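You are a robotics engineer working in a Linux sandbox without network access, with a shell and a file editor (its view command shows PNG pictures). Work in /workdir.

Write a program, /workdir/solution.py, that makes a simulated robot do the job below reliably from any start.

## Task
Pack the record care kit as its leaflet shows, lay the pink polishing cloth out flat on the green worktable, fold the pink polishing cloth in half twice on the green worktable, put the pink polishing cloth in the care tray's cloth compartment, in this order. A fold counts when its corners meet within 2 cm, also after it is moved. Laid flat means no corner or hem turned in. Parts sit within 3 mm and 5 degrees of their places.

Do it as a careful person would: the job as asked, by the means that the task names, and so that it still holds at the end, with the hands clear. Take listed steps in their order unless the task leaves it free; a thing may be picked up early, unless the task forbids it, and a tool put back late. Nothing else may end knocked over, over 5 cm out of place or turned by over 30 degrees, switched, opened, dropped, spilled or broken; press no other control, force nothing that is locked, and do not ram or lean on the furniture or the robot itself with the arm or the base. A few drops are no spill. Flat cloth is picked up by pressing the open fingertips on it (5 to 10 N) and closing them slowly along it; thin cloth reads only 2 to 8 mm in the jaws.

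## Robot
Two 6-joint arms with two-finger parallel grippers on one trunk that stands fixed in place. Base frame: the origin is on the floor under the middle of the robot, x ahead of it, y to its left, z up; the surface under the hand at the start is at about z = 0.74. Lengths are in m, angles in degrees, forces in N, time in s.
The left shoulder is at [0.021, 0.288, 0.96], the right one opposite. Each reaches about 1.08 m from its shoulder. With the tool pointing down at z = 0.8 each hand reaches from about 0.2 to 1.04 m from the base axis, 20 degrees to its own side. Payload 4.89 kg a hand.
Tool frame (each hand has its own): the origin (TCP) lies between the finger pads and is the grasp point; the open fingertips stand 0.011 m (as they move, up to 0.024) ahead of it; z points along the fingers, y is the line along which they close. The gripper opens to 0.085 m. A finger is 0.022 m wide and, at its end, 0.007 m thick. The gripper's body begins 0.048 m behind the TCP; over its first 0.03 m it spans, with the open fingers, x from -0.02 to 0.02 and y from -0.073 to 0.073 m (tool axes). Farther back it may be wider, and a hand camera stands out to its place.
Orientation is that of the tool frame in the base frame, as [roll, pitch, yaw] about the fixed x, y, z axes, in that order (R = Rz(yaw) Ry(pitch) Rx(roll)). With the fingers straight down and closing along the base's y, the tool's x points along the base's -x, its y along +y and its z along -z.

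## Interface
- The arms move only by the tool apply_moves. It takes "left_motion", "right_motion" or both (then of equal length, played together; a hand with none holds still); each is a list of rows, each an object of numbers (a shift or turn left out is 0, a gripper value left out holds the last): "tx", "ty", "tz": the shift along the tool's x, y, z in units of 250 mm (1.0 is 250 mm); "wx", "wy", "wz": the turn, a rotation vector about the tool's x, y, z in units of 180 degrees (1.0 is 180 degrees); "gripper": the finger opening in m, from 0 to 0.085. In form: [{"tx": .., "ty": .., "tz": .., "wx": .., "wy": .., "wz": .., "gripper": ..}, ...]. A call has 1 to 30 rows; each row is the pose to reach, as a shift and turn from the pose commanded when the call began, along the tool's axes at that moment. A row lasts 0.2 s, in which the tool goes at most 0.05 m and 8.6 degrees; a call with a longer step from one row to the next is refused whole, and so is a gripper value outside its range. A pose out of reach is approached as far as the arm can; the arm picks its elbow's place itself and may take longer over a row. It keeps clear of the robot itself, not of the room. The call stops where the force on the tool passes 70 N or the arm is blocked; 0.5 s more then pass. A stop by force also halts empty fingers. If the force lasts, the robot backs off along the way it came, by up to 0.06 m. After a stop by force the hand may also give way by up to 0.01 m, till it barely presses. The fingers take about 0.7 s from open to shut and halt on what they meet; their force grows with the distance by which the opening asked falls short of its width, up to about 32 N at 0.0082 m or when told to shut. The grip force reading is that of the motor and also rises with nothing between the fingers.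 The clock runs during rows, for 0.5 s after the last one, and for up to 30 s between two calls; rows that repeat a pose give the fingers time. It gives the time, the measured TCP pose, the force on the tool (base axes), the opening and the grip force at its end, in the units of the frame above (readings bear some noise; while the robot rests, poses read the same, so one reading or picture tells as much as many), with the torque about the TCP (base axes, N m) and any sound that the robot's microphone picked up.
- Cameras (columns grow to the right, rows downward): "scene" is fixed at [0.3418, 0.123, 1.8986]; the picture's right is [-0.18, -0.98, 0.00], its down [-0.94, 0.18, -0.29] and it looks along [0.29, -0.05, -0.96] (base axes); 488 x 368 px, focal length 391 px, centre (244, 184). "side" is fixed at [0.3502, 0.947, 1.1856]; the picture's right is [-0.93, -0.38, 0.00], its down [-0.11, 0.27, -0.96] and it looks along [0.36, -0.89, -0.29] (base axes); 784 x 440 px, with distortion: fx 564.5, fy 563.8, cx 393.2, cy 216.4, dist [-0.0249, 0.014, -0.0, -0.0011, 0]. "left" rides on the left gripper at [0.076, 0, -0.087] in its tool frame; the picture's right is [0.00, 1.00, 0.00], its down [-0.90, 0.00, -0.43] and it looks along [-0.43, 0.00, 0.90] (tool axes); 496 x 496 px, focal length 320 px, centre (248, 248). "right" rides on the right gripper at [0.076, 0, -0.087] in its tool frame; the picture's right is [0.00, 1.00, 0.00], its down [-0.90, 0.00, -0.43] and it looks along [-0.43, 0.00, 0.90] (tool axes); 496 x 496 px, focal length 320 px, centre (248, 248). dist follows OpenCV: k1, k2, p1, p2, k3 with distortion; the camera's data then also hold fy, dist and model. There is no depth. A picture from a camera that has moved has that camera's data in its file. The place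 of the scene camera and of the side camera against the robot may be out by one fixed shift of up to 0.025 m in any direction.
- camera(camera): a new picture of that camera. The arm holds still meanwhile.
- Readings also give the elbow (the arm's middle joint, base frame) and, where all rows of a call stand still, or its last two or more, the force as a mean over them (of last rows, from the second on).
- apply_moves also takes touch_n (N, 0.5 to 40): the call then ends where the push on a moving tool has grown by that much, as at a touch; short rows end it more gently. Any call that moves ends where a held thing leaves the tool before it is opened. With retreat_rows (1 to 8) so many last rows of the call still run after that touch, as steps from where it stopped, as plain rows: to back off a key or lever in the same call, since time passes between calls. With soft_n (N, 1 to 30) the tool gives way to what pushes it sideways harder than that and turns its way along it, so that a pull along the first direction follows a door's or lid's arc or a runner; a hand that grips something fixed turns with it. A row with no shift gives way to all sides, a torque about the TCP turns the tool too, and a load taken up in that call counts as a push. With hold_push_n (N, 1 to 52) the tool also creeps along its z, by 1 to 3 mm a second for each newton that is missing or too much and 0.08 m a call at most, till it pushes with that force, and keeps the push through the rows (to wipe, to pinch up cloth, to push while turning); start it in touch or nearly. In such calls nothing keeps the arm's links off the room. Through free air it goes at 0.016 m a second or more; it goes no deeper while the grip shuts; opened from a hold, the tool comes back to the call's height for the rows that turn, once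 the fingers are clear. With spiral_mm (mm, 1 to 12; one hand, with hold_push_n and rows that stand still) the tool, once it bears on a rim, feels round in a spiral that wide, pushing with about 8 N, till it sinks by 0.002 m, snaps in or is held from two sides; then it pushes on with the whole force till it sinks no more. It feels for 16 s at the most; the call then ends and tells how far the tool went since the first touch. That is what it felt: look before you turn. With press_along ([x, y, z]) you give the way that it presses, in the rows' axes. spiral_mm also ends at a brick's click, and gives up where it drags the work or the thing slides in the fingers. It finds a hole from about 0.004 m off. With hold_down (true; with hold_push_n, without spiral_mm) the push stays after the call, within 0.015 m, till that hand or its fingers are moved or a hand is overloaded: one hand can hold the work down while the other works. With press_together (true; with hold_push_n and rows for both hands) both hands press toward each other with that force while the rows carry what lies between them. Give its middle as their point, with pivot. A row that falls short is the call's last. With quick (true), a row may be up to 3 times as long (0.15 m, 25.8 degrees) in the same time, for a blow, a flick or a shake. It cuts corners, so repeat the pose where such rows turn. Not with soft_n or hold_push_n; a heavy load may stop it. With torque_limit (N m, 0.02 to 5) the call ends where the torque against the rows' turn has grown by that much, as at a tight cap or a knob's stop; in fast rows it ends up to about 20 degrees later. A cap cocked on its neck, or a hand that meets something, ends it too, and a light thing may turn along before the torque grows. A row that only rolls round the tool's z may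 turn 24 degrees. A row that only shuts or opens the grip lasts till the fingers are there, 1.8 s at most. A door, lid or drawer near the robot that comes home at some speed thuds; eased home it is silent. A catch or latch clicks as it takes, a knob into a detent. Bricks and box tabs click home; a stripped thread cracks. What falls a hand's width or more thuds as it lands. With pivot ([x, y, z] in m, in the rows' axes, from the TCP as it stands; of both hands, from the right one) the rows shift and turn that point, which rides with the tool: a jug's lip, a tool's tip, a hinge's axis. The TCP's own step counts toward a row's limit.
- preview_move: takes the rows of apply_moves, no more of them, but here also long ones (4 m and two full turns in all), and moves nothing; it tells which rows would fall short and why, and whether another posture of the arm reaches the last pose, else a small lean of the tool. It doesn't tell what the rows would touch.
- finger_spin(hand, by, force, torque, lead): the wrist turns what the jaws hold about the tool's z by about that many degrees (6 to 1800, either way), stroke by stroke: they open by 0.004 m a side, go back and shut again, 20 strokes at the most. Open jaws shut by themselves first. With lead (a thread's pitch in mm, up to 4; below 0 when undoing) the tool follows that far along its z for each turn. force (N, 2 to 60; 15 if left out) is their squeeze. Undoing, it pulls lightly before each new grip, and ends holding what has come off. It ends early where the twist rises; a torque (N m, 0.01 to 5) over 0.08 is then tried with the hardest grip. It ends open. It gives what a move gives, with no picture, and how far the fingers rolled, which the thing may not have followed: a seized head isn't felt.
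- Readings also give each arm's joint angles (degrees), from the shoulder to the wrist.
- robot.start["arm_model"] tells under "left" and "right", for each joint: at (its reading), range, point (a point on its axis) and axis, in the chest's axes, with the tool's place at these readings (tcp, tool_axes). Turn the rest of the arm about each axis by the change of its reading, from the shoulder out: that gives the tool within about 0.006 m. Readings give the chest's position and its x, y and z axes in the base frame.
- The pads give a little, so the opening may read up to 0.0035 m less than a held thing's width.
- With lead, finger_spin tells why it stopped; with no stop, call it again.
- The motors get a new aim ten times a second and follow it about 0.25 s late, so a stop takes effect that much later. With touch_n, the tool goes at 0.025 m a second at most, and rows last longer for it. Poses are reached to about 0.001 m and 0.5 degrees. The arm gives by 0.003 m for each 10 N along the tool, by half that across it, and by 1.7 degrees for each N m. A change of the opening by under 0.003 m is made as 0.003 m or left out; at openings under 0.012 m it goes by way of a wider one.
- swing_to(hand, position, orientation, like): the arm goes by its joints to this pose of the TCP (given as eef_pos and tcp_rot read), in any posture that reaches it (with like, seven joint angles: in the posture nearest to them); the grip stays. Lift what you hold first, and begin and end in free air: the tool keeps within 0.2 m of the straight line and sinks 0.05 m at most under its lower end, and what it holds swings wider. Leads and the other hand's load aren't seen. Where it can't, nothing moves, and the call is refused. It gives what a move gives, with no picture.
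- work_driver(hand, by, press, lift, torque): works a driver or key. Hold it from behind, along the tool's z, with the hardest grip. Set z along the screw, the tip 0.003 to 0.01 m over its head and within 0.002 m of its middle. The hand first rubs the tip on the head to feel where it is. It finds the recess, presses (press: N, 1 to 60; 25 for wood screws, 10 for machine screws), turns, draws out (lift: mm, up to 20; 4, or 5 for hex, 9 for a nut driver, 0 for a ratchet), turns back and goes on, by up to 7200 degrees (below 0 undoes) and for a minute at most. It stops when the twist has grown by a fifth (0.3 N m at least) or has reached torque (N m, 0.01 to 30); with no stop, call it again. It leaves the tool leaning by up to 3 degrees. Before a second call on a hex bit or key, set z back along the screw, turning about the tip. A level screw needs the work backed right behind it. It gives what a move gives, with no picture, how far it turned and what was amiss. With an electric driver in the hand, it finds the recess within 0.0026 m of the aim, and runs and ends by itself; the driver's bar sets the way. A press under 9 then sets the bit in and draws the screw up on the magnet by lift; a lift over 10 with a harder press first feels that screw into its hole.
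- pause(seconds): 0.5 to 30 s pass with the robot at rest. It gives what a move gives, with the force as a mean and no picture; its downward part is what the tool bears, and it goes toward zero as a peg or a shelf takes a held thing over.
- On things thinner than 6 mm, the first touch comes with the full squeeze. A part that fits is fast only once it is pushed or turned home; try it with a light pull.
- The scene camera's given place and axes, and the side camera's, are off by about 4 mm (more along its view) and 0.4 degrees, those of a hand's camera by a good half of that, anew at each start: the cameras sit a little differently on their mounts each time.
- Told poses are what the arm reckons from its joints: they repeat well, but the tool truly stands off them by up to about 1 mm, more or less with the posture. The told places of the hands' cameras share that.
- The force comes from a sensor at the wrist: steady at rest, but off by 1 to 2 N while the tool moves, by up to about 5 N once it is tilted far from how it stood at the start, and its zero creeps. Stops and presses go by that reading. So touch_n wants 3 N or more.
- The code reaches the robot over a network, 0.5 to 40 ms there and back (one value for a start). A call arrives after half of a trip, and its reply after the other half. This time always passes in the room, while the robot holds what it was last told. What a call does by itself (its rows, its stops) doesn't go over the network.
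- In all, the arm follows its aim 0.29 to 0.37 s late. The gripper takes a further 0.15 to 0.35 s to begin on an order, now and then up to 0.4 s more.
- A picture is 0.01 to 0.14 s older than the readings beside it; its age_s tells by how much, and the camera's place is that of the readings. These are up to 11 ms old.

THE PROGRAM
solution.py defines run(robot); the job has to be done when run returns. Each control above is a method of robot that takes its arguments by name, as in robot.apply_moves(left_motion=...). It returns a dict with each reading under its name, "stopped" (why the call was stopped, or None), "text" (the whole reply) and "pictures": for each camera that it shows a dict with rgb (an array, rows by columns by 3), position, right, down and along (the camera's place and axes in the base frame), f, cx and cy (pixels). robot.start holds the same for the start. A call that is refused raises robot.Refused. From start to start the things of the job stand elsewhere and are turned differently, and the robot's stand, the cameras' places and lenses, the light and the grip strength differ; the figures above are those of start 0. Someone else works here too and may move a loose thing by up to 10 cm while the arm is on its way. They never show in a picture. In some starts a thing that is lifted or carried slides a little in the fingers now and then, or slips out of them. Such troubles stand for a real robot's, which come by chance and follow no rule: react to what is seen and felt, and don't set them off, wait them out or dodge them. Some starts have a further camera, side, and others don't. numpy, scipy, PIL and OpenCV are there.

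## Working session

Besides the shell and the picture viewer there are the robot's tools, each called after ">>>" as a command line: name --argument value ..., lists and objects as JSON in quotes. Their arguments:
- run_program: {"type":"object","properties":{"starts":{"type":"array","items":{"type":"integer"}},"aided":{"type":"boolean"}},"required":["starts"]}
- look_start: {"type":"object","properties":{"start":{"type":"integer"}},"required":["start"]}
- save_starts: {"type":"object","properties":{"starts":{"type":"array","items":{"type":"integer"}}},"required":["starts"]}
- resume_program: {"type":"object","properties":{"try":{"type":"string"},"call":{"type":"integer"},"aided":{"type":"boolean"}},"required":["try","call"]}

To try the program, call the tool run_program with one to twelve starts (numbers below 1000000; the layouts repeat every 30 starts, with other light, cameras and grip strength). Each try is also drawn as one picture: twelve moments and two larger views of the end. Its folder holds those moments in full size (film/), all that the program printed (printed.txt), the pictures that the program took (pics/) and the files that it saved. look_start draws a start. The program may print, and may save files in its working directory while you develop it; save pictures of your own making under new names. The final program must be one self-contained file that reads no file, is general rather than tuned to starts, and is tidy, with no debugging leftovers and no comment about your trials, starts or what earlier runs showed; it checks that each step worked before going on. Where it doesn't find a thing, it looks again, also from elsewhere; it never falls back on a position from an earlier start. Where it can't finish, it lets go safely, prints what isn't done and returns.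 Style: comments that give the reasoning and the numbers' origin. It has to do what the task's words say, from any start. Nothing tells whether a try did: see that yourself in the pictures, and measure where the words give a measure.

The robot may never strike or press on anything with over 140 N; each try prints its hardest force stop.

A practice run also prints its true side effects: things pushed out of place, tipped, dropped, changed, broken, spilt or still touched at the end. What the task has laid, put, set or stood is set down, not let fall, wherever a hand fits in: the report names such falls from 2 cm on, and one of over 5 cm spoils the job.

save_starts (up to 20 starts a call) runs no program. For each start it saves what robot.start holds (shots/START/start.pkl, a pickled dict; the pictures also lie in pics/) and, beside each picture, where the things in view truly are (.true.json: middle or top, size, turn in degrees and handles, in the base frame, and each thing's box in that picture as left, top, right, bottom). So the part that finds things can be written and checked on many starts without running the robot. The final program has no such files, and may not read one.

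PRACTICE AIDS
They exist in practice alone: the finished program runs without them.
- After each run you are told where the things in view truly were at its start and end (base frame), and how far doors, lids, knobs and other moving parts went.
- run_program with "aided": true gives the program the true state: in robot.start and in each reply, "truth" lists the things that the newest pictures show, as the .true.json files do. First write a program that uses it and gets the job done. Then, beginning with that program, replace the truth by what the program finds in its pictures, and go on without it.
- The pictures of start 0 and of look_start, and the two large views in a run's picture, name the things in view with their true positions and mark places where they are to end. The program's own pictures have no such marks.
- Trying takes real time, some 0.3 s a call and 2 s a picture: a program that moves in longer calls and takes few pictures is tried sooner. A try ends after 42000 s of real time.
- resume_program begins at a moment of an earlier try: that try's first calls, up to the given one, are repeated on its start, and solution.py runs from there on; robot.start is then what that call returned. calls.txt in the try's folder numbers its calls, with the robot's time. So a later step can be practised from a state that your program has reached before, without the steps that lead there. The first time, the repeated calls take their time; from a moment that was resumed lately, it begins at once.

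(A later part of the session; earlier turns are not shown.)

```bash
cd /workdir; cat src/00_head.py src/10_arms.py src/60_outline.py
```

```text
"""Pack the record care kit, lay the polishing cloth flat, fold it twice and stow it.

Lengths are in metres and angles in degrees; poses are 4 x 4 matrices in the base frame.
"""
import collections
import copy
import functools
import itertools

import cv2
import numpy as np
from scipy import ndimage, optimize
from scipy.spatial.transform import Rotation

HANDS = ("left", "right")
OTHER = {"left": "right", "right": "left"}
UP = np.array([0.0, 0.0, 1.0])


class GiveUp(Exception):
    """A step cannot be finished; the message says what is left undone."""


# ------------------------------------------------------------------------------------------------
# Geometry
# ------------------------------------------------------------------------------------------------

def unit(vector):
    vector = np.asarray(vector, float)
    return vector / np.maximum(np.linalg.norm(vector, axis=-1, keepdims=True), 1e-12)


def dist(a, b):
    return np.linalg.norm(np.asarray(a) - np.asarray(b), axis=-1)


def wrap(angle, period=360.0):
    return (angle + period / 2) % period - period / 2


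def bearing(vector):
    return np.degrees(np.arctan2(vector[1], vector[0]))


def toward(angle):
    """The level unit vector with that bearing, as (x, y)."""
    return np.array([np.cos(np.radians(angle)), np.sin(np.radians(angle))])


def spin(axis, angle):
    return Rotation.from_rotvec(unit(axis) * np.radians(angle)).as_matrix()


def angle_between(a, b):
    return np.degrees(np.arccos(np.clip(unit(a) @ unit(b), -1.0, 1.0)))


def swing(a, b):
    """The smallest rotation that takes direction a to direction b."""
    axis = np.cross(a, b)
    return spin(axis if np.linalg.norm(axis) > 1e-9 else [1, 0, 0], angle_between(a, b))


def pose(position, rotation=np.eye(3)):
    result = np.eye(4)
    result[:3, :3], result[:3, 3] = rotation, position
    return result


def shifted(frame, shift):
    return pose(frame[:3, 3] + shift, frame[:3, :3])


def at_height(frame, z):
    return pose([*frame[:2, 3], z], frame[:3, :3])


def apply(frame, points):
    return np.asarray(points) @ frame[:3, :3].T + frame[:3, 3]


def inverse(frame):
    return pose(-frame[:3, :3].T @ frame[:3, 3], frame[:3, :3].T)


def nudged(frame, change):
    """The frame shifted by change[:3] and turned about its own origin by the vector change[3:]."""
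    return pose(frame[:3, 3] + change[:3], Rotation.from_rotvec(change[3:]).as_matrix() @ frame[:3, :3])


def turn_between(a, b):
    return np.degrees(Rotation.from_matrix(a[:3, :3].T @ b[:3, :3]).magnitude())


# ------------------------------------------------------------------------------------------------
# Arms
# ------------------------------------------------------------------------------------------------

DOWN = np.diag([-1.0, 1.0, -1.0])   # fingers down, closing along y, camera on the robot's side
WIDE_OPEN = 0.085
# Lengths read off arm_model. The wrist lies beside the plane of upper arm and forearm.
SHOULDER_Z, ARM_LENGTH, WRIST_OFFSET, WRIST_LINK, WRIST_TO_TCP = 0.96, 0.425 + 0.392, 0.133, 0.100, 0.242
WRIST_RANGE = 168.0                 # the last joint has +-175 degrees


def tool(position, yaw=0.0, lean=(0.0, 0.0)):
    """Fingers down, turned by yaw; lean is a level vector (degrees long) that the body tips toward."""
    return pose(position, spin([-lean[1], lean[0], 0], np.hypot(*lean)) @ spin(UP, yaw) @ DOWN)


def fingertip(opening):
    """How far the fingertips stand ahead of the TCP: 11 mm open, 24 mm shut, on a 57 mm link's arc."""
    link = 0.05715
    return 0.024 - link * (0.9957 - np.sqrt(1 - ((opening / 2 - 0.0053) / link) ** 2))


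class Arms:
    """Moves the hands through base-frame poses. Rows count from the last commanded pose, so that is kept."""

    def __init__(self, robot):
        self.robot = robot
        self.reply = robot.start
        self.axis = {hand: np.array(robot.start["arm_model"][hand]["point"][0][:2]) for hand in HANDS}
        self.aim = {hand: self.pose(hand) for hand in HANDS}

    def pose(self, hand):
        rotation = Rotation.from_euler("xyz", self.reply[hand + "_tcp_rot"], degrees=True)
        return pose(self.reply[hand + "_eef_pos"], rotation.as_matrix())

    def gap(self, hand):
        return self.reply[hand + "_finger_gap"]

    def force(self, hand):
        return np.array(self.reply[hand + "_ft_force"])

    def slack_yaw(self, hand, position):
        """The yaw at which the wrist's last joint is in the middle of its range there."""
        reach = np.asarray(position)[:2] - self.axis[hand]
        beside = np.degrees(np.arcsin(min(WRIST_OFFSET / np.linalg.norm(reach), 0.9)))
        return bearing(reach) + (beside if hand == "left" else -beside)

    def stretch(self, hand, frame):
        """The share of their joint length that upper arm and forearm have to span for this tool pose."""
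        wrist = apply(frame, [0, 0, -WRIST_TO_TCP])
        radius = np.sqrt(max(dist(wrist[:2], self.axis[hand]) ** 2 - WRIST_OFFSET ** 2, 0))
        # The link before the wrist lies in the arm's plane, square to the tool.
        link = WRIST_LINK * unit([-frame[2, 2], frame[:2, 2] @ toward(self.slack_yaw(hand, wrist))])
        return dist([radius, wrist[2] - SHOULDER_Z], link) / ARM_LENGTH

    def split(self, hand, frame):
        """A tool pose's lean (a rotation vector) and its yaw, unwrapped into the wrist's range."""
        lean = swing(UP, -frame[:3, 2])
        middle = self.slack_yaw(hand, frame[:3, 3])
        yaw = bearing(-(lean.T @ frame[:3, 0]))
        return Rotation.from_matrix(lean).as_rotvec(), middle + wrap(yaw - middle)

    def wrist_allows(self, hand, frame):
        return abs(self.split(hand, frame)[1] - self.slack_yaw(hand, frame[:3, 3])) < WRIST_RANGE

    def rows_needed(self, hand, start, goal, step, turn):
        (lean_a, yaw_a), (lean_b, yaw_b) = self.split(hand, start), self.split(hand, goal)
        sweep = np.degrees(dist(lean_a, lean_b)), abs(yaw_b - yaw_a)
        angle = np.hypot(*sweep) + 0.4 * min(sweep)
        return max(1, int(np.ceil(max(dist(start[:3, 3], goal[:3, 3]) / step, angle / turn))))

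    def line(self, hand, start, goal, count):
        """Poses on the straight way to the goal; the yaw goes round the way that the wrist can."""
        (lean_a, yaw_a), (lean_b, yaw_b) = self.split(hand, start), self.split(hand, goal)
        return [pose(start[:3, 3] + s * (goal[:3, 3] - start[:3, 3]),
                     Rotation.from_rotvec(lean_a + s * (lean_b - lean_a)).as_matrix()
                     @ spin(UP, yaw_a + s * (yaw_b - yaw_a)) @ DOWN)
                for s in np.arange(1, count + 1) / count]

    def route(self, goals, step=0.048, turn=8.2):
        """For each hand, poses through its list of goals; both hands reach each goal together."""
        goals = {hand: way if isinstance(way, list) else [way] for hand, way in goals.items()}
        tracks = {hand: [self.aim[hand]] for hand in goals}
        for leg in zip(*goals.values()):
            count = max(self.rows_needed(hand, tracks[hand][-1], goal, step, turn)
                        for hand, goal in zip(goals, leg))
            for hand, goal in zip(goals, leg):
                tracks[hand] += self.line(hand, tracks[hand][-1], goal, count)
        return {hand: track[1:] for hand, track in tracks.items()}

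    def rows(self, hand, track, openings=None):
        rows = []
        for index, frame in enumerate(track):
            change = inverse(self.aim[hand]) @ frame
            values = [*change[:3, 3] / 0.25, *Rotation.from_matrix(change[:3, :3]).as_rotvec() / np.pi]
            rows.append(dict(zip(("tx", "ty", "tz", "wx", "wy", "wz"), map(float, values))))
            if openings is not None and openings[index] is not None:
                rows[-1]["gripper"] = float(np.clip(openings[index], 0.0, WIDE_OPEN))
        return rows

    def play(self, tracks, grip=None, sprung=False, **options):
        """Run the tracks, a pose a row, and tell whether they were run to their end.

        grip gives a hand's opening: one value for all rows, or a list with one for each.
        With sprung the hands are meant to bear on something, and stay short of their poses.
        """
        count = len(next(iter(tracks.values())))
        openings = {hand: value if isinstance(value, list) else [value] * count
                    for hand, value in (grip or {}).items()}
        for first in range(0, count, 30):
            chunk = slice(first, first + 30)
            motions = {hand + "_motion": self.rows(hand, track[chunk], openings.get(hand, [None] * count)[chunk])
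                       for hand, track in tracks.items()}
            self.reply = self.robot.apply_moves(**motions, **options)
            goals = {hand: track[chunk][-1] for hand, track in tracks.items()}
            if sprung and not self.reply["stopped"]:
                self.aim.update(goals)
                continue
            # A row that falls short ends the call without notice, so the poses are compared.
            arrived = not self.reply["stopped"] and all(
                dist(self.pose(hand)[:3, 3], goal[:3, 3]) < 0.006 and turn_between(self.pose(hand), goal) < 3
                for hand, goal in goals.items())
            # The commanded pose is never told. Readings scatter round it by 0.5 mm, so after a plain
            # move it is put halfway between goal and reading, and errors die away instead of adding up.
            for hand, goal in goals.items():
                plain = arrived and "hold_push_n" not in options
                self.aim[hand] = self.line(hand, goal, self.pose(hand), 2)[0] if plain else self.pose(hand)
            if not arrived:
                return False
        return True

    def move(self, grip=None, step=0.048, turn=8.2, settle=0, options=None, **goals):
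        """Straight moves through the given poses (left=..., right=...), then `settle` rows at rest."""
        tracks = {hand: track + track[-1:] * settle for hand, track in self.route(goals, step, turn).items()}
        return self.play(tracks, grip, **(options or {}))

    def travel(self, grip=None, **goals):
        """A brisk move through free air, with a row at rest so that a picture can follow."""
        return self.move(grip, step=0.075, turn=20.0, settle=1, options={"quick": True}, **goals)

    def set_grip(self, **openings):
        return self.play({hand: [self.aim[hand]] for hand in openings}, openings)

    def can_reach(self, **goals):
        """Whether the hands would get through these poses, by the robot's own preview."""
        tracks = self.route(goals, step=0.25, turn=60.0)
        reply = self.robot.preview_move(**{hand + "_motion": self.rows(hand, track)
                                           for hand, track in tracks.items()})
        return not any("fall short" in key for key in reply)


# ------------------------------------------------------------------------------------------------
# Seeing the cloth
# ------------------------------------------------------------------------------------------------

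# A pointed place of the outline: where its flanks meet, its bisector (pointing off the cloth), its angle,
# the chance that it is one of the cloth's four own corners, and how far round the outline it lies.
Corner = collections.namedtuple("Corner", "tip out angle chance run")


def left_of(vector):
    return np.stack([-vector[..., 1], vector[..., 0]], -1)


def pink_in(view):
    red, green, blue = np.moveaxis(view.smooth + 10, -1, 0)
    return (red > 1.3 * green) & (blue > 0.95 * green) & (red > 1.15 * blue) & (view.clear > 0)


class Outline:
    """The outline of the pink cloth in a view, as points 1 mm apart, anticlockwise on a level plane.

    The cloth is plain, and neither hems nor layers show on it, so all is read from this outline.
    """

    def __init__(self, view, pixels, z):
        self.view, self.z = view, z
        points = view.on_plane(pixels, z)[:, :2]
        self.area = cv2.contourArea(points.astype(np.float32), oriented=True)
        order = slice(None, None, 1 if self.area > 0 else -1)
        points, self.area = points[order], abs(self.area)
        real = view.sample(cv2.erode(view.clear, np.ones((7, 7)), borderValue=0), pixels[order]) > 0.99
        points = ndimage.gaussian_filter1d(points, 1.0, axis=0, mode="wrap")
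        run = np.concatenate([[0], np.cumsum(dist(points[1:], points[:-1]))])
        marks = np.arange(0, run[-1], 0.001)
        self.points = np.column_stack([np.interp(marks, run, values) for values in points.T])
        self.real = np.interp(marks, run, real) > 0.99      # false along the fingers and the picture's border
        self.middle = (self.points.min(0) + self.points.max(0)) / 2

    @classmethod
    def find(cls, view, z=TABLE_Z + 0.002):
        """The largest pink patch in the view, or None. The kit's red and purple parts are far smaller."""
        pink = ndimage.binary_opening(ndimage.binary_fill_holes(pink_in(view)), iterations=1)
        borders, _ = cv2.findContours(pink.astype(np.uint8), cv2.RETR_EXTERNAL, cv2.CHAIN_APPROX_NONE)
        outlines = [cls(view, border[:, 0].astype(float), z) for border in borders if len(border) > 100]
        return max((outline for outline in outlines if outline.area > 0.003), key=lambda o: o.area, default=None)

    def flank(self, index, way):
        """The 30 mm that leave that point: their middle, their direction, and two signs of a fold there.

        A hem lies flat. A fold is round, so its rim has another sheen than the rest and shades the table.
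        """
        points = self.points.take(index + way * np.arange(5, 30), 0, mode="wrap")
        middle = points.mean(0)
        direction = np.linalg.svd(points - middle, full_matrices=False)[2][0]
        direction *= np.sign(direction @ (points[-1] - points[0]))

        def colour(first, last):
            strip = points[3:, None] + way * left_of(direction) * np.arange(first, last + 1)[:, None] / 1000
            pixels = self.view.project(np.insert(strip, 2, self.z, axis=2))
            return np.log(self.view.sample(self.view.smooth, pixels) + 10).mean(1)

        sheen = abs(np.median((colour(3, 5) - colour(10, 16)) @ [1, -1, 0]))
        return middle, direction, sheen, np.median((colour(-22, -14) - colour(-6, -3)).mean(1))

    def corners(self):
        """The pointed places of the outline."""
        back, ahead = (unit(np.roll(self.points, shift, 0) - self.points) for shift in (18, -18))
        bend = np.degrees(np.arctan2((left_of(-back) * ahead).sum(1), (-back * ahead).sum(1)))
        seen = ndimage.minimum_filter1d(self.real, 41, mode="wrap")
        found = []
        for index in np.flatnonzero((bend == ndimage.maximum_filter1d(bend, 31, mode="wrap")) & (bend > 35) & seen):
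            (p, q), (a, b), sheens, shades = zip(self.flank(index, -1), self.flank(index, 1))
            angle, out = angle_between(a, b), -unit(a + b)
            near = self.points.take(index + np.arange(-10, 11), 0, mode="wrap")
            tip = near[(near @ out).argmax()]
            if 30 < angle < 150:
                crossing = p + a * ((q - p) @ left_of(b)) / (a @ left_of(b))
                tip = crossing if dist(crossing, tip) < 0.005 else tip
            # Where a fold ends in a hem the angle is 90 degrees or more, so the sharper, the likelier a corner.
            # The weights are a logistic fit to some 700 labelled points.
            odds = np.exp(1.65 - 0.037 * max(angle, 60) - 0.79 * np.log(max(sheens) + 0.01) - 4.7 * max(max(shades), 0))
            found.append(Corner(tip, out, angle, odds / (1 + odds), index / 1000))
        return found

    def between(self, a, b):
        """The shorter way along the outline from one corner to another."""
        return abs(wrap(a.run - b.run, len(self.points) / 1000))

    def quad(self):
        """The four outermost points, anticlockwise, for a cloth that lies as a rectangle."""
        box = cv2.boxPoints(cv2.minAreaRect((1000 * self.points).astype(np.float32)))
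        outward = toward(bearing(box[1] - box[0]) + 45 + 90 * np.arange(4)).T
        tips = self.points[(self.points @ outward.T).argmax(0)]
        return tips + 0.0015 * outward       # blur rounds off that much

    def axis(self, near):
        """The direction of that pair of its sides which runs nearest to the given one."""
        sides = np.roll(self.quad(), -1, 0) - self.quad()
        ways = unit([sides[0] - sides[2], sides[1] - sides[3], sides[2] - sides[0], sides[3] - sides[1]])
        return ways[(ways @ near).argmax()]

    def edge(self, out):
        """The middle of the side that faces that way: its outermost point within a finger's width."""
        quad = self.quad()
        middle = quad[np.argsort(quad @ out)[2:]].mean(0)
        offsets = self.points - middle
        return middle + out * (offsets[abs(offsets @ left_of(out)) < 0.011] @ out).max()

    def spans(self):
        """Its extent along its two axes, the smaller first."""
        return np.sort([np.ptp(self.points @ self.axis(way)) for way in np.eye(2)])

    def sides(self):
        return dist(self.quad(), np.roll(self.quad(), -1, 0))
```

```bash
cd /workdir; cat dev/c0.py dev/c3.py dev/c2.py dev/build.sh dev/ov.sh dev/cl.sh dev/fl.sh; diff src_v046/66_fold.py src/66_fold.py; diff src_v046/62_hands.py src/62_hands.py
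```

```text
def truth(tag):
    t = TRUTH.get('pink polishing cloth')
    if not t: return np.zeros((4, 3))
    C = np.array(t['own_corners']); d = lambda i, j: '%.0f' % (1000 * dist(C[i], C[j]))
    log('CLOTH', tag, *['%.0f,%.0f,%.0f' % tuple((c - [0, 0, TABLE_Z]) * 1000) for c in C], 'open', t['lies_open'], 'top %.0f' % (1000 * (t['top_z'] - TABLE_Z)), 'd', d(0, 1), d(1, 2), d(2, 3), d(3, 0), 'x', d(0, 2), d(1, 3)); LAST[:] = C; return C
LAST = np.zeros((4, 3))
def who(tip):
    d = dist(LAST[:, :2], tip); return '*%d' % d.argmin() if d.min() < 0.015 else '-'
_see = ClothHands.see
def see(self, *a, **k):
    o = _see(self, *a, **k); C = truth('see'); q = o.quad()
    log('  OUT sides', (dist(q, np.roll(q, -1, 0)) * 1000).round(), 'span', (1000 * o.spans()).round(), 'area %.3f' % (o.area / CLOTH_SIDE ** 2), 'FLAT' * bool(lies_flat(o)), o.real.all(), *['%.0f,%.0f:%.2f%s' % (*c.tip * 1000, c.chance, who(c.tip)) for c in sorted(o.corners(), key=lambda c: -c.chance)[:5]])
    return o
ClothHands.see = see
_lg = ClothHands.let_go
def lg(self, *hands, **kw):
    SPY[0].camera('scene'); truth('letgo'); _lg(self, *hands, **kw)
ClothHands.let_go = lg
_dr = ClothHands.drape
def dr(self, hands, *a, **kw):
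    SPY[0].camera('side' if 'side' in SPY[0].start.get('pictures', {'side': 1}) else 'scene'); truth('hanging')
    log('  GRIP', *['%s:%s/%.0f' % (h[0], dist(LAST, self.tip(h)).argmin(), 1000 * dist(LAST, self.tip(h)).min()) for h in hands], '%.0f' % (1000 * dist(*map(self.tip, HANDS))), a[0])
    return _dr(self, hands, *a, **kw)
ClothHands.drape = dr
_pi = ClothHands.close
def pi(self, hands, firmly):
    g = {h: self.arms.gap(h) for h in hands}; _pi(self, hands, firmly)
    if firmly and self.holds(*HANDS):
        SPY[0].camera('left'); truth('taken'); self.lift(HANDS, 0.02); SPY[0].camera('left')
    log('  PINCH', *['%s %.0f,%.0f g%.0f lean%.0f -> %.1f;' % (h[0], *self.tip(h)[:2] * 1000, g[h] * 1000, np.hypot(*self.lean(h)), 1000 * self.arms.gap(h)) for h in hands])
ClothHands.close = pi
_su = ClothHands.survey
def su(self):
    _su(self); log('SPOT', self.spot, self.far_x, TRUTH.get('green worktable', {}).get('top'))
ClothHands.survey = su
trace(Flattener, 'smooth', 'spread', 'pull', 'draw', 'lay_flat', enter=True); trace(Folder, 'fold_once', 'fold_twice', 'stow', 'put_away', enter=True); trace(ClothHands, 'take', 'drape')

def prepare(robot):
    """Stock, the two parts left of the board, survey."""
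    r = Spy(robot); SPY.append(r); bench = Bench(r)
    bench.take_stock(); _pickle.dump((bench.mount, bench.tray), open('mount.pkl', 'wb'))
    if not _os.environ.get('NOPACK'):
        packer = Packer(bench)
        for part in [p for p in KIT if TN[p.name].startswith(('silver', 'blue'))]:
            for k in range(1, 5):
                if part not in bench.packed and (part not in bench.loose or part.middle(bench.loose[part])[1] > bench.tray[1, 3] + 0.12 or k > 1): packer.pack(part, k)
    f = Folder(bench); f.survey(); return r, f
def variant(n, salt=0):
    import zlib
    return zlib.crc32(repr((salt, SPY[0].start['pictures']['scene']['rgb'][::40, ::40].sum())).encode()) % n
def guarded(body):
    def run(robot):
        try: body(*prepare(robot)); log('DONE')
        except GiveUp as e: log('GIVEUP', e)
        except Exception:
            import traceback; log('CRASH', traceback.format_exc())
        SPY[0].camera('scene'); truth('end')
    return run
def cheat():
    """Corner chances and pairs from the truth."""
    def worth(self, c): return (1.0 if dist(LAST[:, :2], c.tip).min() < 0.009 else 0.3 if who(c.tip) != '-' else 0.05) * c.chance * 0.4 ** sum(dist(c.tip, p) < 0.04 for p in self.tried)
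    Flattener.worth = worth
    old = Flattener.pairs
    def pairs(self, cloth, corners):
        odd = lambda a, b: (dist(LAST[:, :2], a.tip).argmin() - dist(LAST[:, :2], b.tip).argmin()) % 2
        return sorted([(w * (1 if odd(a, b) else 0.05), a, b) for w, a, b in old(self, cloth, corners)], key=lambda e: -e[0])
    Flattener.pairs = pairs
LIMIT = [4800]
_see2 = ClothHands.see
def see2(self, *a, **k):
    if _time.time() - SPY[0].t0 > LIMIT[0] and SPY[0].tag.startswith('lay_flat'):
        _see2(self, *a, **k); raise GiveUp('dev time')
    return _see2(self, *a, **k)
ClothHands.see = see2
LIMIT[0] = 2700
def body(r, f):
    global STOW_DRAG, END_PINCHES
    v = variant(4)
    STOW_DRAG = (0.085, 0.030)[v % 2]
    END_PINCHES = (((0.015, 0.064), (0.024, 0.056)), ((0.024, 0.056), (0.015, 0.064)))[v // 2]
    log('VAR', STOW_DRAG, END_PINCHES[0])
    cloth = f.fold(f.lay_flat())
    if not cloth: raise GiveUp('fold')
    if not f.put_away(cloth): raise GiveUp('stow')
run = guarded(body)
def body(r, f):
    f.survey = lambda: None
    f.finish()
run = guarded(body)
#!/bin/bash
cd /workdir; cat $(ls src/*.py | grep -v 90_run) dev/shim.py dev/trace.py "$@" > solution.py
#!/bin/bash
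# ov.sh PREFIX: one line a start
for d in $(ls -d /workdir/runs/$1_start* | sort -V); do echo -n "${d##*start}: "; sed -n '/^SPOT/,$p' $d/log.txt | grep -E "^CLOTH (see)|^> (smooth|spread|pull|roll|wipe|fold|stow)|GIVEUP|CRASH|^DONE" | python3 -c "
import sys,re
o=[];last=''
for l in sys.stdin:
    w=l.split()
    if w[0]=='CLOTH':
        d=[int(x) for x in w[11:15]+w[16:18]]; s='%s/%s'%(w[7].lstrip('0'),w[9])
        if last=='fold_once': s+='(%d,%d)'%min((d[0],d[2]),(d[1],d[3]),key=sum)
        if last in('fold_twice','stow'): s+='(%d)'%max(d)
        o.append(s)
    elif w[0]=='>': last=w[1]; o.append({'fold_once':'F1','fold_twice':'F2','roll_out':'roll','wipe':'w'}.get(w[1],w[1]))
    else: o.append(l.strip()[:50])
print(' '.join(o))"; done
#!/bin/bash
# cl.sh RUN [from,to] [width]: the cloth story
grep -E "^SPOT|^CLOTH (see|end)|OUT|^> (smooth|spread|pull|fold|stow|draw)|^< drape.*False|^< (lay_flat|put_away)|PINCH|GRIP|^DONE|STAYED|GIVEUP|CRASH|Error|OVERS|stopped" /workdir/runs/$1/log.txt | sed -n '/^SPOT/,$p' | grep -v "'touch_n': 3" | sed "s/real [0-9/]* //; s/ the commanded pose.*//; s/('[lr]'.*//; s/{left,right},{left,right},//; s/^CLOTH //" | cut -c1-${3:-170} | sed -n "${2:-1,60}p"
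#!/bin/bash
# fl.sh RUN: the fold story
grep -E "^CLOTH (see|hanging|before|after|end|wiped|taken)|OUT|^> |PINCH|FOLDED|VAR|stopped|SHORT|GIVEUP|CRASH|Error|DONE|^< (drape|take).*False" /workdir/runs/$1/log.txt | sed -E "s/real [0-9]+\///; s/; the commanded pose.*//; s/\('[lr]'.*//; s/^CLOTH //; s/ (True|False) [0-9]+,[0-9-]+:.*//" | cut -c1-150
6a7,8
> HALF_HANG = 0.113                       # how far half the cloth hangs below the fingertips, less the pleat
> LEAD = 30                               # the hands' lean into the way they go as they lay a fold down
8c10,11
< STOW_REACH = 0.070                      # the held corners end this far along the compartment's diagonal
---
> STOW_REACH = 0.070                      # the held corner ends this far along the compartment's diagonal
> STOW_DRAG = 0.085
25c28
<     def lay_doubled(self, heading, new_heading, way, end):
---
>     def lay_doubled(self, heading, new_heading, way, end, drag):
28c31,32
<         Its halves hang alike, so their corners meet without being aimed at.
---
>         Its halves hang alike, so their corners meet without being aimed at. They flare by some 25 mm, which
>         the lean and the drag take out of the half that comes to lie underneath.
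30c34,35
<         apart, start, tracks = dist(*map(self.tip, HANDS)), end - 0.17 * way, {}
---
>         tips = np.array([self.tip(hand)[:2] for hand in HANDS])
>         middle, start, tracks = tips.mean(0), end - (HALF_HANG + drag) * way, {}
32,35c37,42
<             lean, yaw = self.lean(hand), self.yaw(hand)
<             tracks[hand] = [with_tip(level(self.tip(hand), TABLE_Z + 0.13), yaw, lean)] + [
<                 self.reaching(hand, level(start + side[1] * apart / 2 * toward(heading + turn), TABLE_Z + 0.135),
<                               yaw + turn, lean) for turn in np.linspace(0, new_heading - heading, 6)]
---
>             tracks[hand] = []
>             for share in np.linspace(0, 1, 6):
>                 turn = share * (new_heading - heading)
>                 point = middle + share * (start - middle) + side[1] * dist(*tips) / 2 * toward(heading + turn)
>                 tracks[hand].append(self.reaching(hand, level(point, TABLE_Z + HALF_HANG + 0.022),
>                                                   self.yaw(hand) + turn, self.lean(hand) + share * LEAD * way))
38c45
<             self.drape(HANDS, way, 0.115, 0.055, lean=30)
---
>             self.drape(HANDS, way, HALF_HANG, drag, LEAD)
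47c54
<             self.lay_doubled(heading, STRIP_HEADING, way, self.spot + 0.05 * way)
---
>             self.lay_doubled(heading, STRIP_HEADING, way, self.spot + 0.05 * way, drag=0.075)
60,61c67,68
<         if self.take(FIRM_PRESS, left=left, right=right):
<             self.lay_doubled(heading, heading, way, self.spot + 0.075 * way)
---
>         if self.take(firmly=True, left=left, right=right):
>             self.lay_doubled(heading, heading, way, self.spot + 0.075 * way, drag=0.125)
66c73,74
<         ways = sorted(toward(bearing(self.bench.tray[:2, 0]) + 45 + 90 * np.arange(4)).T, key=lambda way: -way @ out)
---
>         # The cloth comes in over one of the tray's outer corners, where it brushes no part.
>         ways = sorted(toward(bearing(self.bench.tray[:2, 0]) + np.array([-45, 45])).T, key=lambda way: -way @ out)
80,81c88,92
<         """Take the folded cloth astride its four loose corners, which can't part then, and lay it into the tray."""
<         out = unit(cloth.axis(AHEAD) + cloth.axis(LEFT))
---
>         """Take the folded cloth by the corner where both folds meet, and trail it into the tray.
> 
>         All four layers are joined there, so none can stay behind, and the loose corners come to lie flat.
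>         """
>         out = -unit(cloth.axis(AHEAD) + cloth.axis(LEFT))
88,92c99,103
<             # The corners rise on an arc about the far corner, so that the layers don't slide on one another.
<             path = [self.reaching(hand, level(tip - back * out, TABLE_Z + z), yaw)
<                     for back, z in ((0.03, 0.06), (0.08, 0.14), (0.10, 0.23))]
<             start = self.bay + (STOW_REACH - 0.19) * way
<             path += [self.reaching(hand, level(start, z), yaw + turn) for z in (TABLE_Z + 0.23, POCKET_FLOOR + 0.19)]
---
>             # It hangs 0.165 m below the fingertips, and is carried high enough to pass the tall bottle.
>             start = self.bay + (STOW_REACH - 0.165 - STOW_DRAG) * way
>             path = [self.reaching(hand, level(tip - 0.04 * out, TABLE_Z + 0.29), yaw),
>                     self.reaching(hand, level(start, TABLE_Z + 0.29), yaw + turn),
>                     self.reaching(hand, level(start, POCKET_FLOOR + 0.18), yaw + turn)]
94c105
<                     and self.drape([hand], way, 0.165, 0.025, ground=POCKET_FLOOR, low=0.008)):
---
>                     and self.drape([hand], way, 0.165, STOW_DRAG, ground=POCKET_FLOOR, low=0.008)):
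10c10,11
< LIGHT_PRESS, FIRM_PRESS = 7.0, 20.0
---
> LIGHT_PRESS, FIRM_PRESS = 7.0, 18.0
> GIVE = 0.00038                      # per newton: the arm's 0.3 mm, and a little for pads and cloth
57,59c58,61
<         """Out of the other hand's way and view."""
<         if dist(self.arms.aim[hand][:3, 3], ASIDE[hand][:3, 3]) > 0.01:
<             self.arms.travel(**{hand: ASIDE[hand]})
---
>         """Out of the other hand's way and view. If that one bars the way, it goes first."""
>         for mover in (hand, OTHER[hand], hand):
>             if dist(self.arms.aim[hand][:3, 3], ASIDE[hand][:3, 3]) > 0.05:
>                 self.arms.travel(**{mover: ASIDE[mover]})
184c186
<         return self.arms.move(settle=1, **{hand: shifted(self.arms.aim[hand], height * UP) for hand in hands})
---
>         return self.arms.move(settle=1, **{hand: shifted(self.arms.pose(hand), height * UP) for hand in hands})
186c188,196
<     def close(self, hands, force):
---
>     def press(self, hands, force):
>         """Bear down steadily, by aiming as much lower as the arm gives. hold_push_n hunts at such forces."""
>         for _ in range(3):
>             missing = {hand: force - self.arms.force(hand)[2] for hand in hands}
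>             if max(map(abs, missing.values())) > 2.0:
>                 self.arms.play({hand: [shifted(self.arms.aim[hand], -GIVE * missing[hand] * UP)] * 3
>                                 for hand in hands}, sprung=True)
> 
>     def close(self, hands, firmly):
189a200,201
>             if firmly:
>                 self.press(hands, FIRM_PRESS)
192c204,205
<             self.arms.play({hand: [self.arms.aim[hand]] * 8 for hand in hands}, steps, hold_push_n=force)
---
>             self.arms.play({hand: [self.arms.aim[hand]] * 8 for hand in hands}, steps,
>                            **{"sprung": True} if firmly else {"hold_push_n": LIGHT_PRESS})
198c211
<     def take(self, force=LIGHT_PRESS, **choices):
---
>     def take(self, firmly=False, **choices):
205c218
<                 self.close(empty, force)
---
>                 self.close(empty, firmly)
219c232
<             marks = [(height, (length + 0.75 * drag) * (1 - height ** 2)) for height in np.linspace(0.9, 0, 10)]
---
>             marks = [(height, (length + drag - 0.012) * (1 - height ** 2)) for height in np.linspace(1, 0, 11)]
221c234
<                                           yaw, splay + lean * (1 - height ** 2) * way)
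---
>                                           yaw, splay + lean * way)
```

```bash
cd /workdir; ls dev; ls runs | tail -40 | tr '\n' ' '; dev/ov.sh 046; for d in runs/046_start*; do if grep -q "^> stow" $d/log.txt; then echo $d; dev/fl.sh ${d##*/} | sed -n '/^> stow/,$p' | head -24; fi; done
```

```text
base0.py
base1.py
build.sh
c0.py
c1.py
c2.py
c3.py
cf.py
cg.py
ch.py
cl.sh
colstat.py
coltab.py
cq.py
crop.py
cs.py
cx.py
e1.py
e2.py
e3.py
e4.py
e5.py
e6.py
e7.py
e8.py
f1.py
f2.py
f3.py
f4.py
fl.sh
flat.py
g1.py
g10.py
g11.py
g2.py
g3.py
g4.py
g5.py
g6.py
g7.py
g8.py
g9.py
h1.py
h2.py
hang.py
ins.py
left.py
lg.sh
lib.py
log.txt
m1.py
mkstate.py
mock.py
mock2.py
mock3.py
mont.py
mounts.pkl
ov.py
ov.sh
ov2.py
p1.py
p2.py
prof.py
r0.py
r1.py
r2.py
res.sh
rs.sh
s1.py
sh.py
shim.py
state.py
state2.py
trace.py
tray_fit.py
util.py
v1.py
x1.py
x10.py
x11.py
x12.py
x2.py
x3.py
x4.py
x5.py
x6.py
x7.py
x8.py
x9.py
zs.py
040_start16 040_start17 040_start20 040_start23 040_start26 040_start5 040_start6 040_start9 041_start11 042_start14 043_start11 044_start11 045_start14 046_start1 046_start12 046_start15 046_start18 046_start21 046_start24 046_start27 046_start28 046_start3 046_start5 046_start7 046_start9 047_start11 048_start11 049_start30 049_start32 049_start34 049_start36 049_start38 049_start40 049_start42 049_start43 049_start46 049_start47 049_start50 049_start53 mock 1: .32/56 pull .81/21 spread .94/17 spread .97/15 F1 .52/13(8,4) F2 .29/29(59) .29/29(59) pull .27/37 spread .46/26 pull .36/33 spread .66/42 spread .92/17 spread .89/28 spread .93/17 spread .93/22 spread .92/17 spread .95/17 spread .92/17 spread .92/17 spread .94/18 GIVEUP dev time
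3: .32/61 pull .76/23 spread .93/17 spread .95/20 spread .86/30 spread .92/26 spread .92/21 spread .96/21 spread 1.0/11 F1 .53/12(6,4) F2 .27/30(37) stow .24/43(36) DONE
5: .32/62 pull .94/21 spread .96/18 spread .91/27 spread .97/17 spread .93/26 spread .97/16 spread .96/19 spread .98/17 F1 .52/10(3,2) F2 .27/15(12) stow .24/46(14) DONE
7: .28/50 pull .83/24 spread .99/11 F1 .52/12(7,6) F2 .29/29(49) .29/29(49) pull .3/31 spread .26/47 pull .35/49 spread .37/50 pull .28/50 spread .39/38 pull .36/35 spread .43/30 pull .48/36 spread .24/48 pull .26/50 pull .24/43 spread .24/53 pull .42/48 GIVEUP dev time
9: .31/62 pull .82/21 spread .91/20 spread .91/28 spread .99/9 F1 .52/12(3,2) F2 .27/16(13) stow .26/40(25) DONE
12: .3/64 pull .34/37 spread .44/31 pull .49/36 spread .7/37 spread .96/16 spread .94/16 spread .95/14 pull .51/28 spread .51/28 spread .51/28 spread .51/28 spread .51/28 spread .51/28 spread .51/28 spread .51/28 spread .51/28 spread .51/28 spread .51/28 spread .51/28 spread .51/28 spread .51/28 spread .51/28 spread .51/28 spread GIVEUP the cloth could not be laid flat
15: .3/57 pull .8/18 spread .98/18 spread .95/19 spread .93/30 spread .95/17 spread .92/28 spread .93/21 spread .92/28 spread .92/23 spread .93/25 spread .92/23 spread .95/18 spread .91/27 spread .98/15 F1 .52/12(5,5) F2 .29/27(46) .29/27(46) pull .29/31 spread .51/29 pull .42/47 spread .73/33 GIVEUP dev time
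18: .34/61 pull .83/32 spread .9/24 spread .97/18 F1 .51/15(14,3) F2 .26/27(27) stow .24/51(61) .24/51(61) pull pull pull pull pull pull .28/36 spread .34/34 pull .4/31 spread .42/40 pull .37/50 spread .61/37 spread .68/41 spread .68/40 spread .88/22 spread .82/31 pull .52/34 spread .43/44 GIVEUP dev time
21: .31/64 pull .81/21 spread .97/17 F1 .52/11(3,4) F2 .29/27(42) .29/27(42) pull .25/34 spread .22/51 pull .27/41 spread .33/41 pull .47/48 spread .45/43 pull .51/39 spread .53/32 spread .56/40 spread .82/24 spread .86/27 spread .86/22 GIVEUP dev time
24: .28/66 pull .76/22 spread .97/21 spread .9/30 spread .88/30 spread .96/13 spread .95/24 spread .97/17 F1 .51/12(2,3) F2 .26/19(20) stow .28/52(86) .28/52(86) pull .54/41 spread .41/41 pull .42/44 spread .65/30 spread .8/26 spread .82/27 spread .77/28 spread .29/48 GIVEUP dev time
27: .32/62 pull .81/21 spread .91/21 spread 1.0/11 F1 .52/12(8,4) F2 .27/23(26) stow .29/58(193) .29/58(193) pull pull pull pull pull pull pull .25/50 spread .27/42 pull .27/39 spread .43/42 pull .58/38 spread .54/38 spread .54/38 spread .5/39 spread .5/39 spread .39/43 pull .57/33 spread .84/30 spread .8/28 GIVEUP dev time
28: .35/55 pull .74/35 spread .7/31 spread .7/31 spread .7/31 pull .79/29 spread .92/20 spread .98/12 F1 .52/13(4,4) F2 .27/23(24) stow .26/64(152) .26/64(152) pull pull pull .24/51 pull .43/37 spread .54/38 spread .81/31 spread .71/37 spread .74/30 spread .8/24 spread .79/33 spread .84/28 spread .89/23 GIVEUP dev time
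runs/046_start18
> stow 
  PINCH r 595,256 g64 lean0 -> 3.6;
hanging 481,-175,241 493,-161,227 497,-158,209 520,-132,34 open 0.15 top 241 d 23 19 178 215 x 40 197
see 605,-14,45 614,-8,16 623,-18,16 618,-66,16 open 0.24 top 51 d 31 13 48 61 x 34 58
  OUT sides [ 97. 141. 113. 144.] span [131. 155.] area 0.242 
> lay_flat 
see 605,-14,45 614,-8,16 623,-18,16 618,-66,16 open 0.24 top 51 d 31 13 48 61 x 34 58
  OUT sides [ 95. 143. 113. 152.] span [135. 160.] area 0.260 
> pull ([ 0.477 -0.125],[-0.853 -0.522],93.55,0.6687,0)
> pull ([0.535 0.009],[-0.415  0.91 ],81.9,0.07271,0.378)
> pull ([ 0.613 -0.124],[ 0.913 -0.408],129.3,0.1842,0.164)
> pull ([ 0.584 -0.161],[ 0.368 -0.93 ],89.9,0.1382,0.114)
> pull ([ 0.618 -0.006],[0.797 0.604],77.28,0.02471,0.291)
> pull ([ 0.621 -0.069],[ 0.993 -0.119],168.3,0.02568,0.218)
  PINCH l 610,-68 g60 lean0 -> 4.0;
> draw left,-135,True
see 504,54,10 528,92,1 485,106,2 618,138,14 open 0.28 top 36 d 46 45 137 142 x 56 102
  OUT sides [124. 123.  83. 182.] span [150. 186.] area 0.266 
> spread {left,right},{left,right},[1. 0.]
  PINCH l 594,176 g47 lean0 -> 2.9; r 506,81 g46 lean0 -> 3.6;
 [182] apply 12 {'touch_n': 3} 2184 t 323.4 stopped in row 3 (right hand): the force on the tool changed by as much as was asked
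hanging 442,143,284 403,153,283 423,187,107 425,254,256 open 0.17 top 308 d 40 180 163 116 x 183 107
see 737,142,12 699,170,1 545,156,1 734,239,4 open 0.34 top 34 d 48 155 206 97 x 193 77
  OUT sides [154. 108. 136. 193.] span [175. 193.] area 0.318 
runs/046_start24
> stow 
  PINCH r 598,202 g64 lean0 -> 3.4;
hanging 546,-212,222 543,-213,220 544,-211,217 567,-165,39 open 0.16 top 234 d 4 4 185 190 x 5 189
see 692,-81,32 687,-81,24 686,-82,21 608,-64,25 open 0.28 top 52 d 9 3 80 86 x 13 81
  OUT sides [118. 158. 125. 131.] span [150. 157.] area 0.278 
> lay_flat 
see 692,-81,32 687,-81,24 686,-82,21 608,-64,25 open 0.28 top 52 d 9 3 80 86 x 13 81
  OUT sides [123. 163. 128. 134.] span [155. 164.] area 0.301 
> pull ([ 0.607 -0.058],[0.262 0.965],100.8,0.4648,0.483)
  PINCH l 604,-71 g61 lean0 -> 1.9;
> draw left,45,True
see 540,174,1 731,228,6 562,144,1 473,40,1 open 0.54 top 41 d 199 189 137 150 x 37 319
  OUT sides [129. 228. 192. 228.] span [268. 303.] area 0.530 
> spread {left,right},{left,right},[-1. -0.]
  PINCH l 745,215 g60 lean0 -> 1.5; r 534,216 g60 lean0 -> 2.7;
see 554,172,12 747,242,1 623,197,1 526,128,1 open 0.41 top 41 d 206 132 119 53 x 74 249
  OUT sides [ 84. 228.  96. 239.] span [149. 251.] area 0.414 
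> pull ([0.525 0.129],[-0.933 -0.359],87.39,0.6519,0.311)
  PINCH l 552,139 g46 lean0 -> 0.0;
 [280] apply 2  3273 t 498.5 stopped in row 2 (left hand): the held thing left the tool
  PINCH l 537,133 g60 lean0 -> 0.0;
  PINCH l 542,135 g70 lean0 -> 2.7;
> draw left,64.2,False
see 486,59,7 617,231,1 547,137,1 489,10,1 open 0.42 top 44 d 216 117 140 49 x 99 255
runs/046_start27
> stow 
  PINCH r 596,259 g64 lean0 -> 5.3;
hanging 555,-156,229 553,-158,206 550,-157,204 534,-123,34 open 0.15 top 232 d 23 4 174 199 x 26 177
see 691,-16,31 692,-26,19 686,-24,16 508,-74,11 open 0.29 top 58 d 16 7 185 193 x 18 190
  OUT sides [ 94. 214. 131. 140.] span [143. 214.] area 0.302 
> lay_flat 
see 691,-16,31 692,-26,19 686,-24,16 508,-74,11 open 0.29 top 58 d 16 7 185 193 x 18 190
  OUT sides [ 96. 204. 142. 143.] span [143. 221.] area 0.321 
> pull ([ 0.7   -0.009],[0.566 0.824],52.05,0.694,0.376)
> pull ([ 0.499 -0.102],[-0.958 -0.288],102.1,0.3717,0.001)
> pull ([ 0.513 -0.072],[-0.657  0.754],139.4,0.1818,0.582)
> pull ([ 0.604 -0.181],[-0.13  -0.991],112.3,0.04142,0.133)
> pull ([ 0.72  -0.106],[ 0.863 -0.505],123.6,0.0126,0.272)
> pull ([ 0.521 -0.126],[-1. -0.],180,0,0)
> pull ([ 0.604 -0.044],[0. 1.],180,0,0)
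  PINCH l 605,-57 g60 lean0 -> 4.1;
> draw left,45,True
see 524,78,1 532,111,5 524,90,1 571,144,6 open 0.25 top 50 d 34 23 72 81 x 12 51
  OUT sides [158. 125. 155.  45.] span [142. 164.] area 0.241 
> spread {left,right},{left,right},[-1. -0.]
  PINCH l 535,197 g71 lean0 -> 6.5; r 478,96 g70 lean0 -> 4.1;
 [188] apply 13 {'touch_n': 3} 2412 t 335.9 stopped in row 3 (left hand): the force on the tool changed by as much as was asked
hanging 758,154,281 776,188,256 786,151,227 790,170,208 open 0.1 top 333 d 46 48 27 81 x 61 53
see 513,149,1 507,190,1 537,160,1 540,196,1 open 0.27 top 42 d 41 42 36 54 x 26 34
runs/046_start28
> stow 
  PINCH r 590,311 g64 lean0 -> 4.1;
hanging 532,-521,206 536,-490,28 535,-518,236 529,-526,211 open 0.15 top 239 d 181 210 27 8 x 30 187
see 664,-388,16 554,-466,16 677,-380,39 669,-387,20 open 0.26 top 64 d 135 152 22 6 x 28 140
  OUT sides [126. 202.  60. 162.] span [139. 204.] area 0.275 
> lay_flat 
see 664,-388,16 554,-466,16 677,-380,39 669,-387,20 open 0.26 top 64 d 135 152 22 6 x 28 140
  OUT sides [133. 206.  48. 178.] span [148. 207.] area 0.294 
> pull ([ 0.687 -0.372],[0.593 0.805],61.04,0.67,0.366)
> pull ([ 0.524 -0.522],[-0.718 -0.696],125.9,0.2013,0.038)
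> pull ([ 0.584 -0.425],[-0.501  0.866],146.8,0.04915,0.489)
  PINCH r 591,-436 g60 lean0 -> 5.3;
> draw right,45,True
see 523,140,1 541,157,1 456,208,1 512,167,9 open 0.24 top 51 d 25 99 70 30 x 95 32
  OUT sides [171.  90. 147.  54.] span [140. 186.] area 0.222 
> pull ([0.438 0.206],[-0.76  0.65],85.94,0.5843,0.087)
  PINCH l 460,188 g46 lean0 -> 10.8;
> draw left,45,True
see 667,372,16 624,290,7 461,123,1 583,276,19 open 0.43 top 37 d 93 233 197 128 x 324 45
  OUT sides [140. 329.   8. 270.] span [202. 325.] area 0.410 
> spread {left,right},{left,right},[1. 0.]
 [261] apply 8 {'hold_push_n': 7.0} 2871 t 467.3 stopped in row 6 (left hand): the held thing left the tool
  PINCH l 667,359 g60 lean0 -> 1.7; r 691,235 g60 lean8 -> 3.1;
 [266] apply 12 {'touch_n': 3} 2982 t 481.7 stopped in row 5 (left hand): the force on the tool changed by as much as was asked
runs/046_start3
> stow 
  PINCH r 593,304 g64 lean0 -> 3.6;
hanging 602,-106,228 598,-110,208 597,-109,212 588,-119,192 open 0.16 top 232 d 21 4 24 41 x 17 21
see 740,30,41 737,27,26 734,29,24 720,14,16 open 0.24 top 43 d 16 4 22 36 x 18 24
  OUT sides [130. 132. 131. 133.] span [136. 138.] area 0.254 
DONE
end 740,30,41 737,27,26 734,29,24 720,14,16 open 0.24 top 43 d 16 4 22 36 x 18 24
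runs/046_start5
> stow 
  PINCH r 596,304 g64 lean0 -> 4.9;
hanging 494,-109,209 494,-109,215 497,-110,206 498,-107,206 open 0.15 top 231 d 6 10 3 5 x 4 10
see 626,28,25 633,28,35 639,24,24 635,25,25 open 0.24 top 46 d 12 13 4 9 x 14 11
  OUT sides [118. 121. 132. 132.] span [134. 138.] area 0.244 
DONE
end 626,28,25 633,28,35 639,24,24 635,25,25 open 0.24 top 46 d 12 13 4 9 x 14 11
runs/046_start9
> stow 
  PINCH r 595,207 g64 lean0 -> 4.4;
hanging 502,-204,228 499,-210,209 500,-206,215 500,-213,202 open 0.16 top 233 d 20 7 15 28 x 13 8
see 634,-66,38 635,-71,25 633,-67,26 622,-66,16 open 0.26 top 40 d 14 5 15 25 x 12 17
  OUT sides [130. 131. 134. 132.] span [138. 140.] area 0.261 
DONE
end 634,-66,38 635,-71,25 633,-67,26 622,-66,16 open 0.26 top 40 d 14 5 15 25 x 12 17
```

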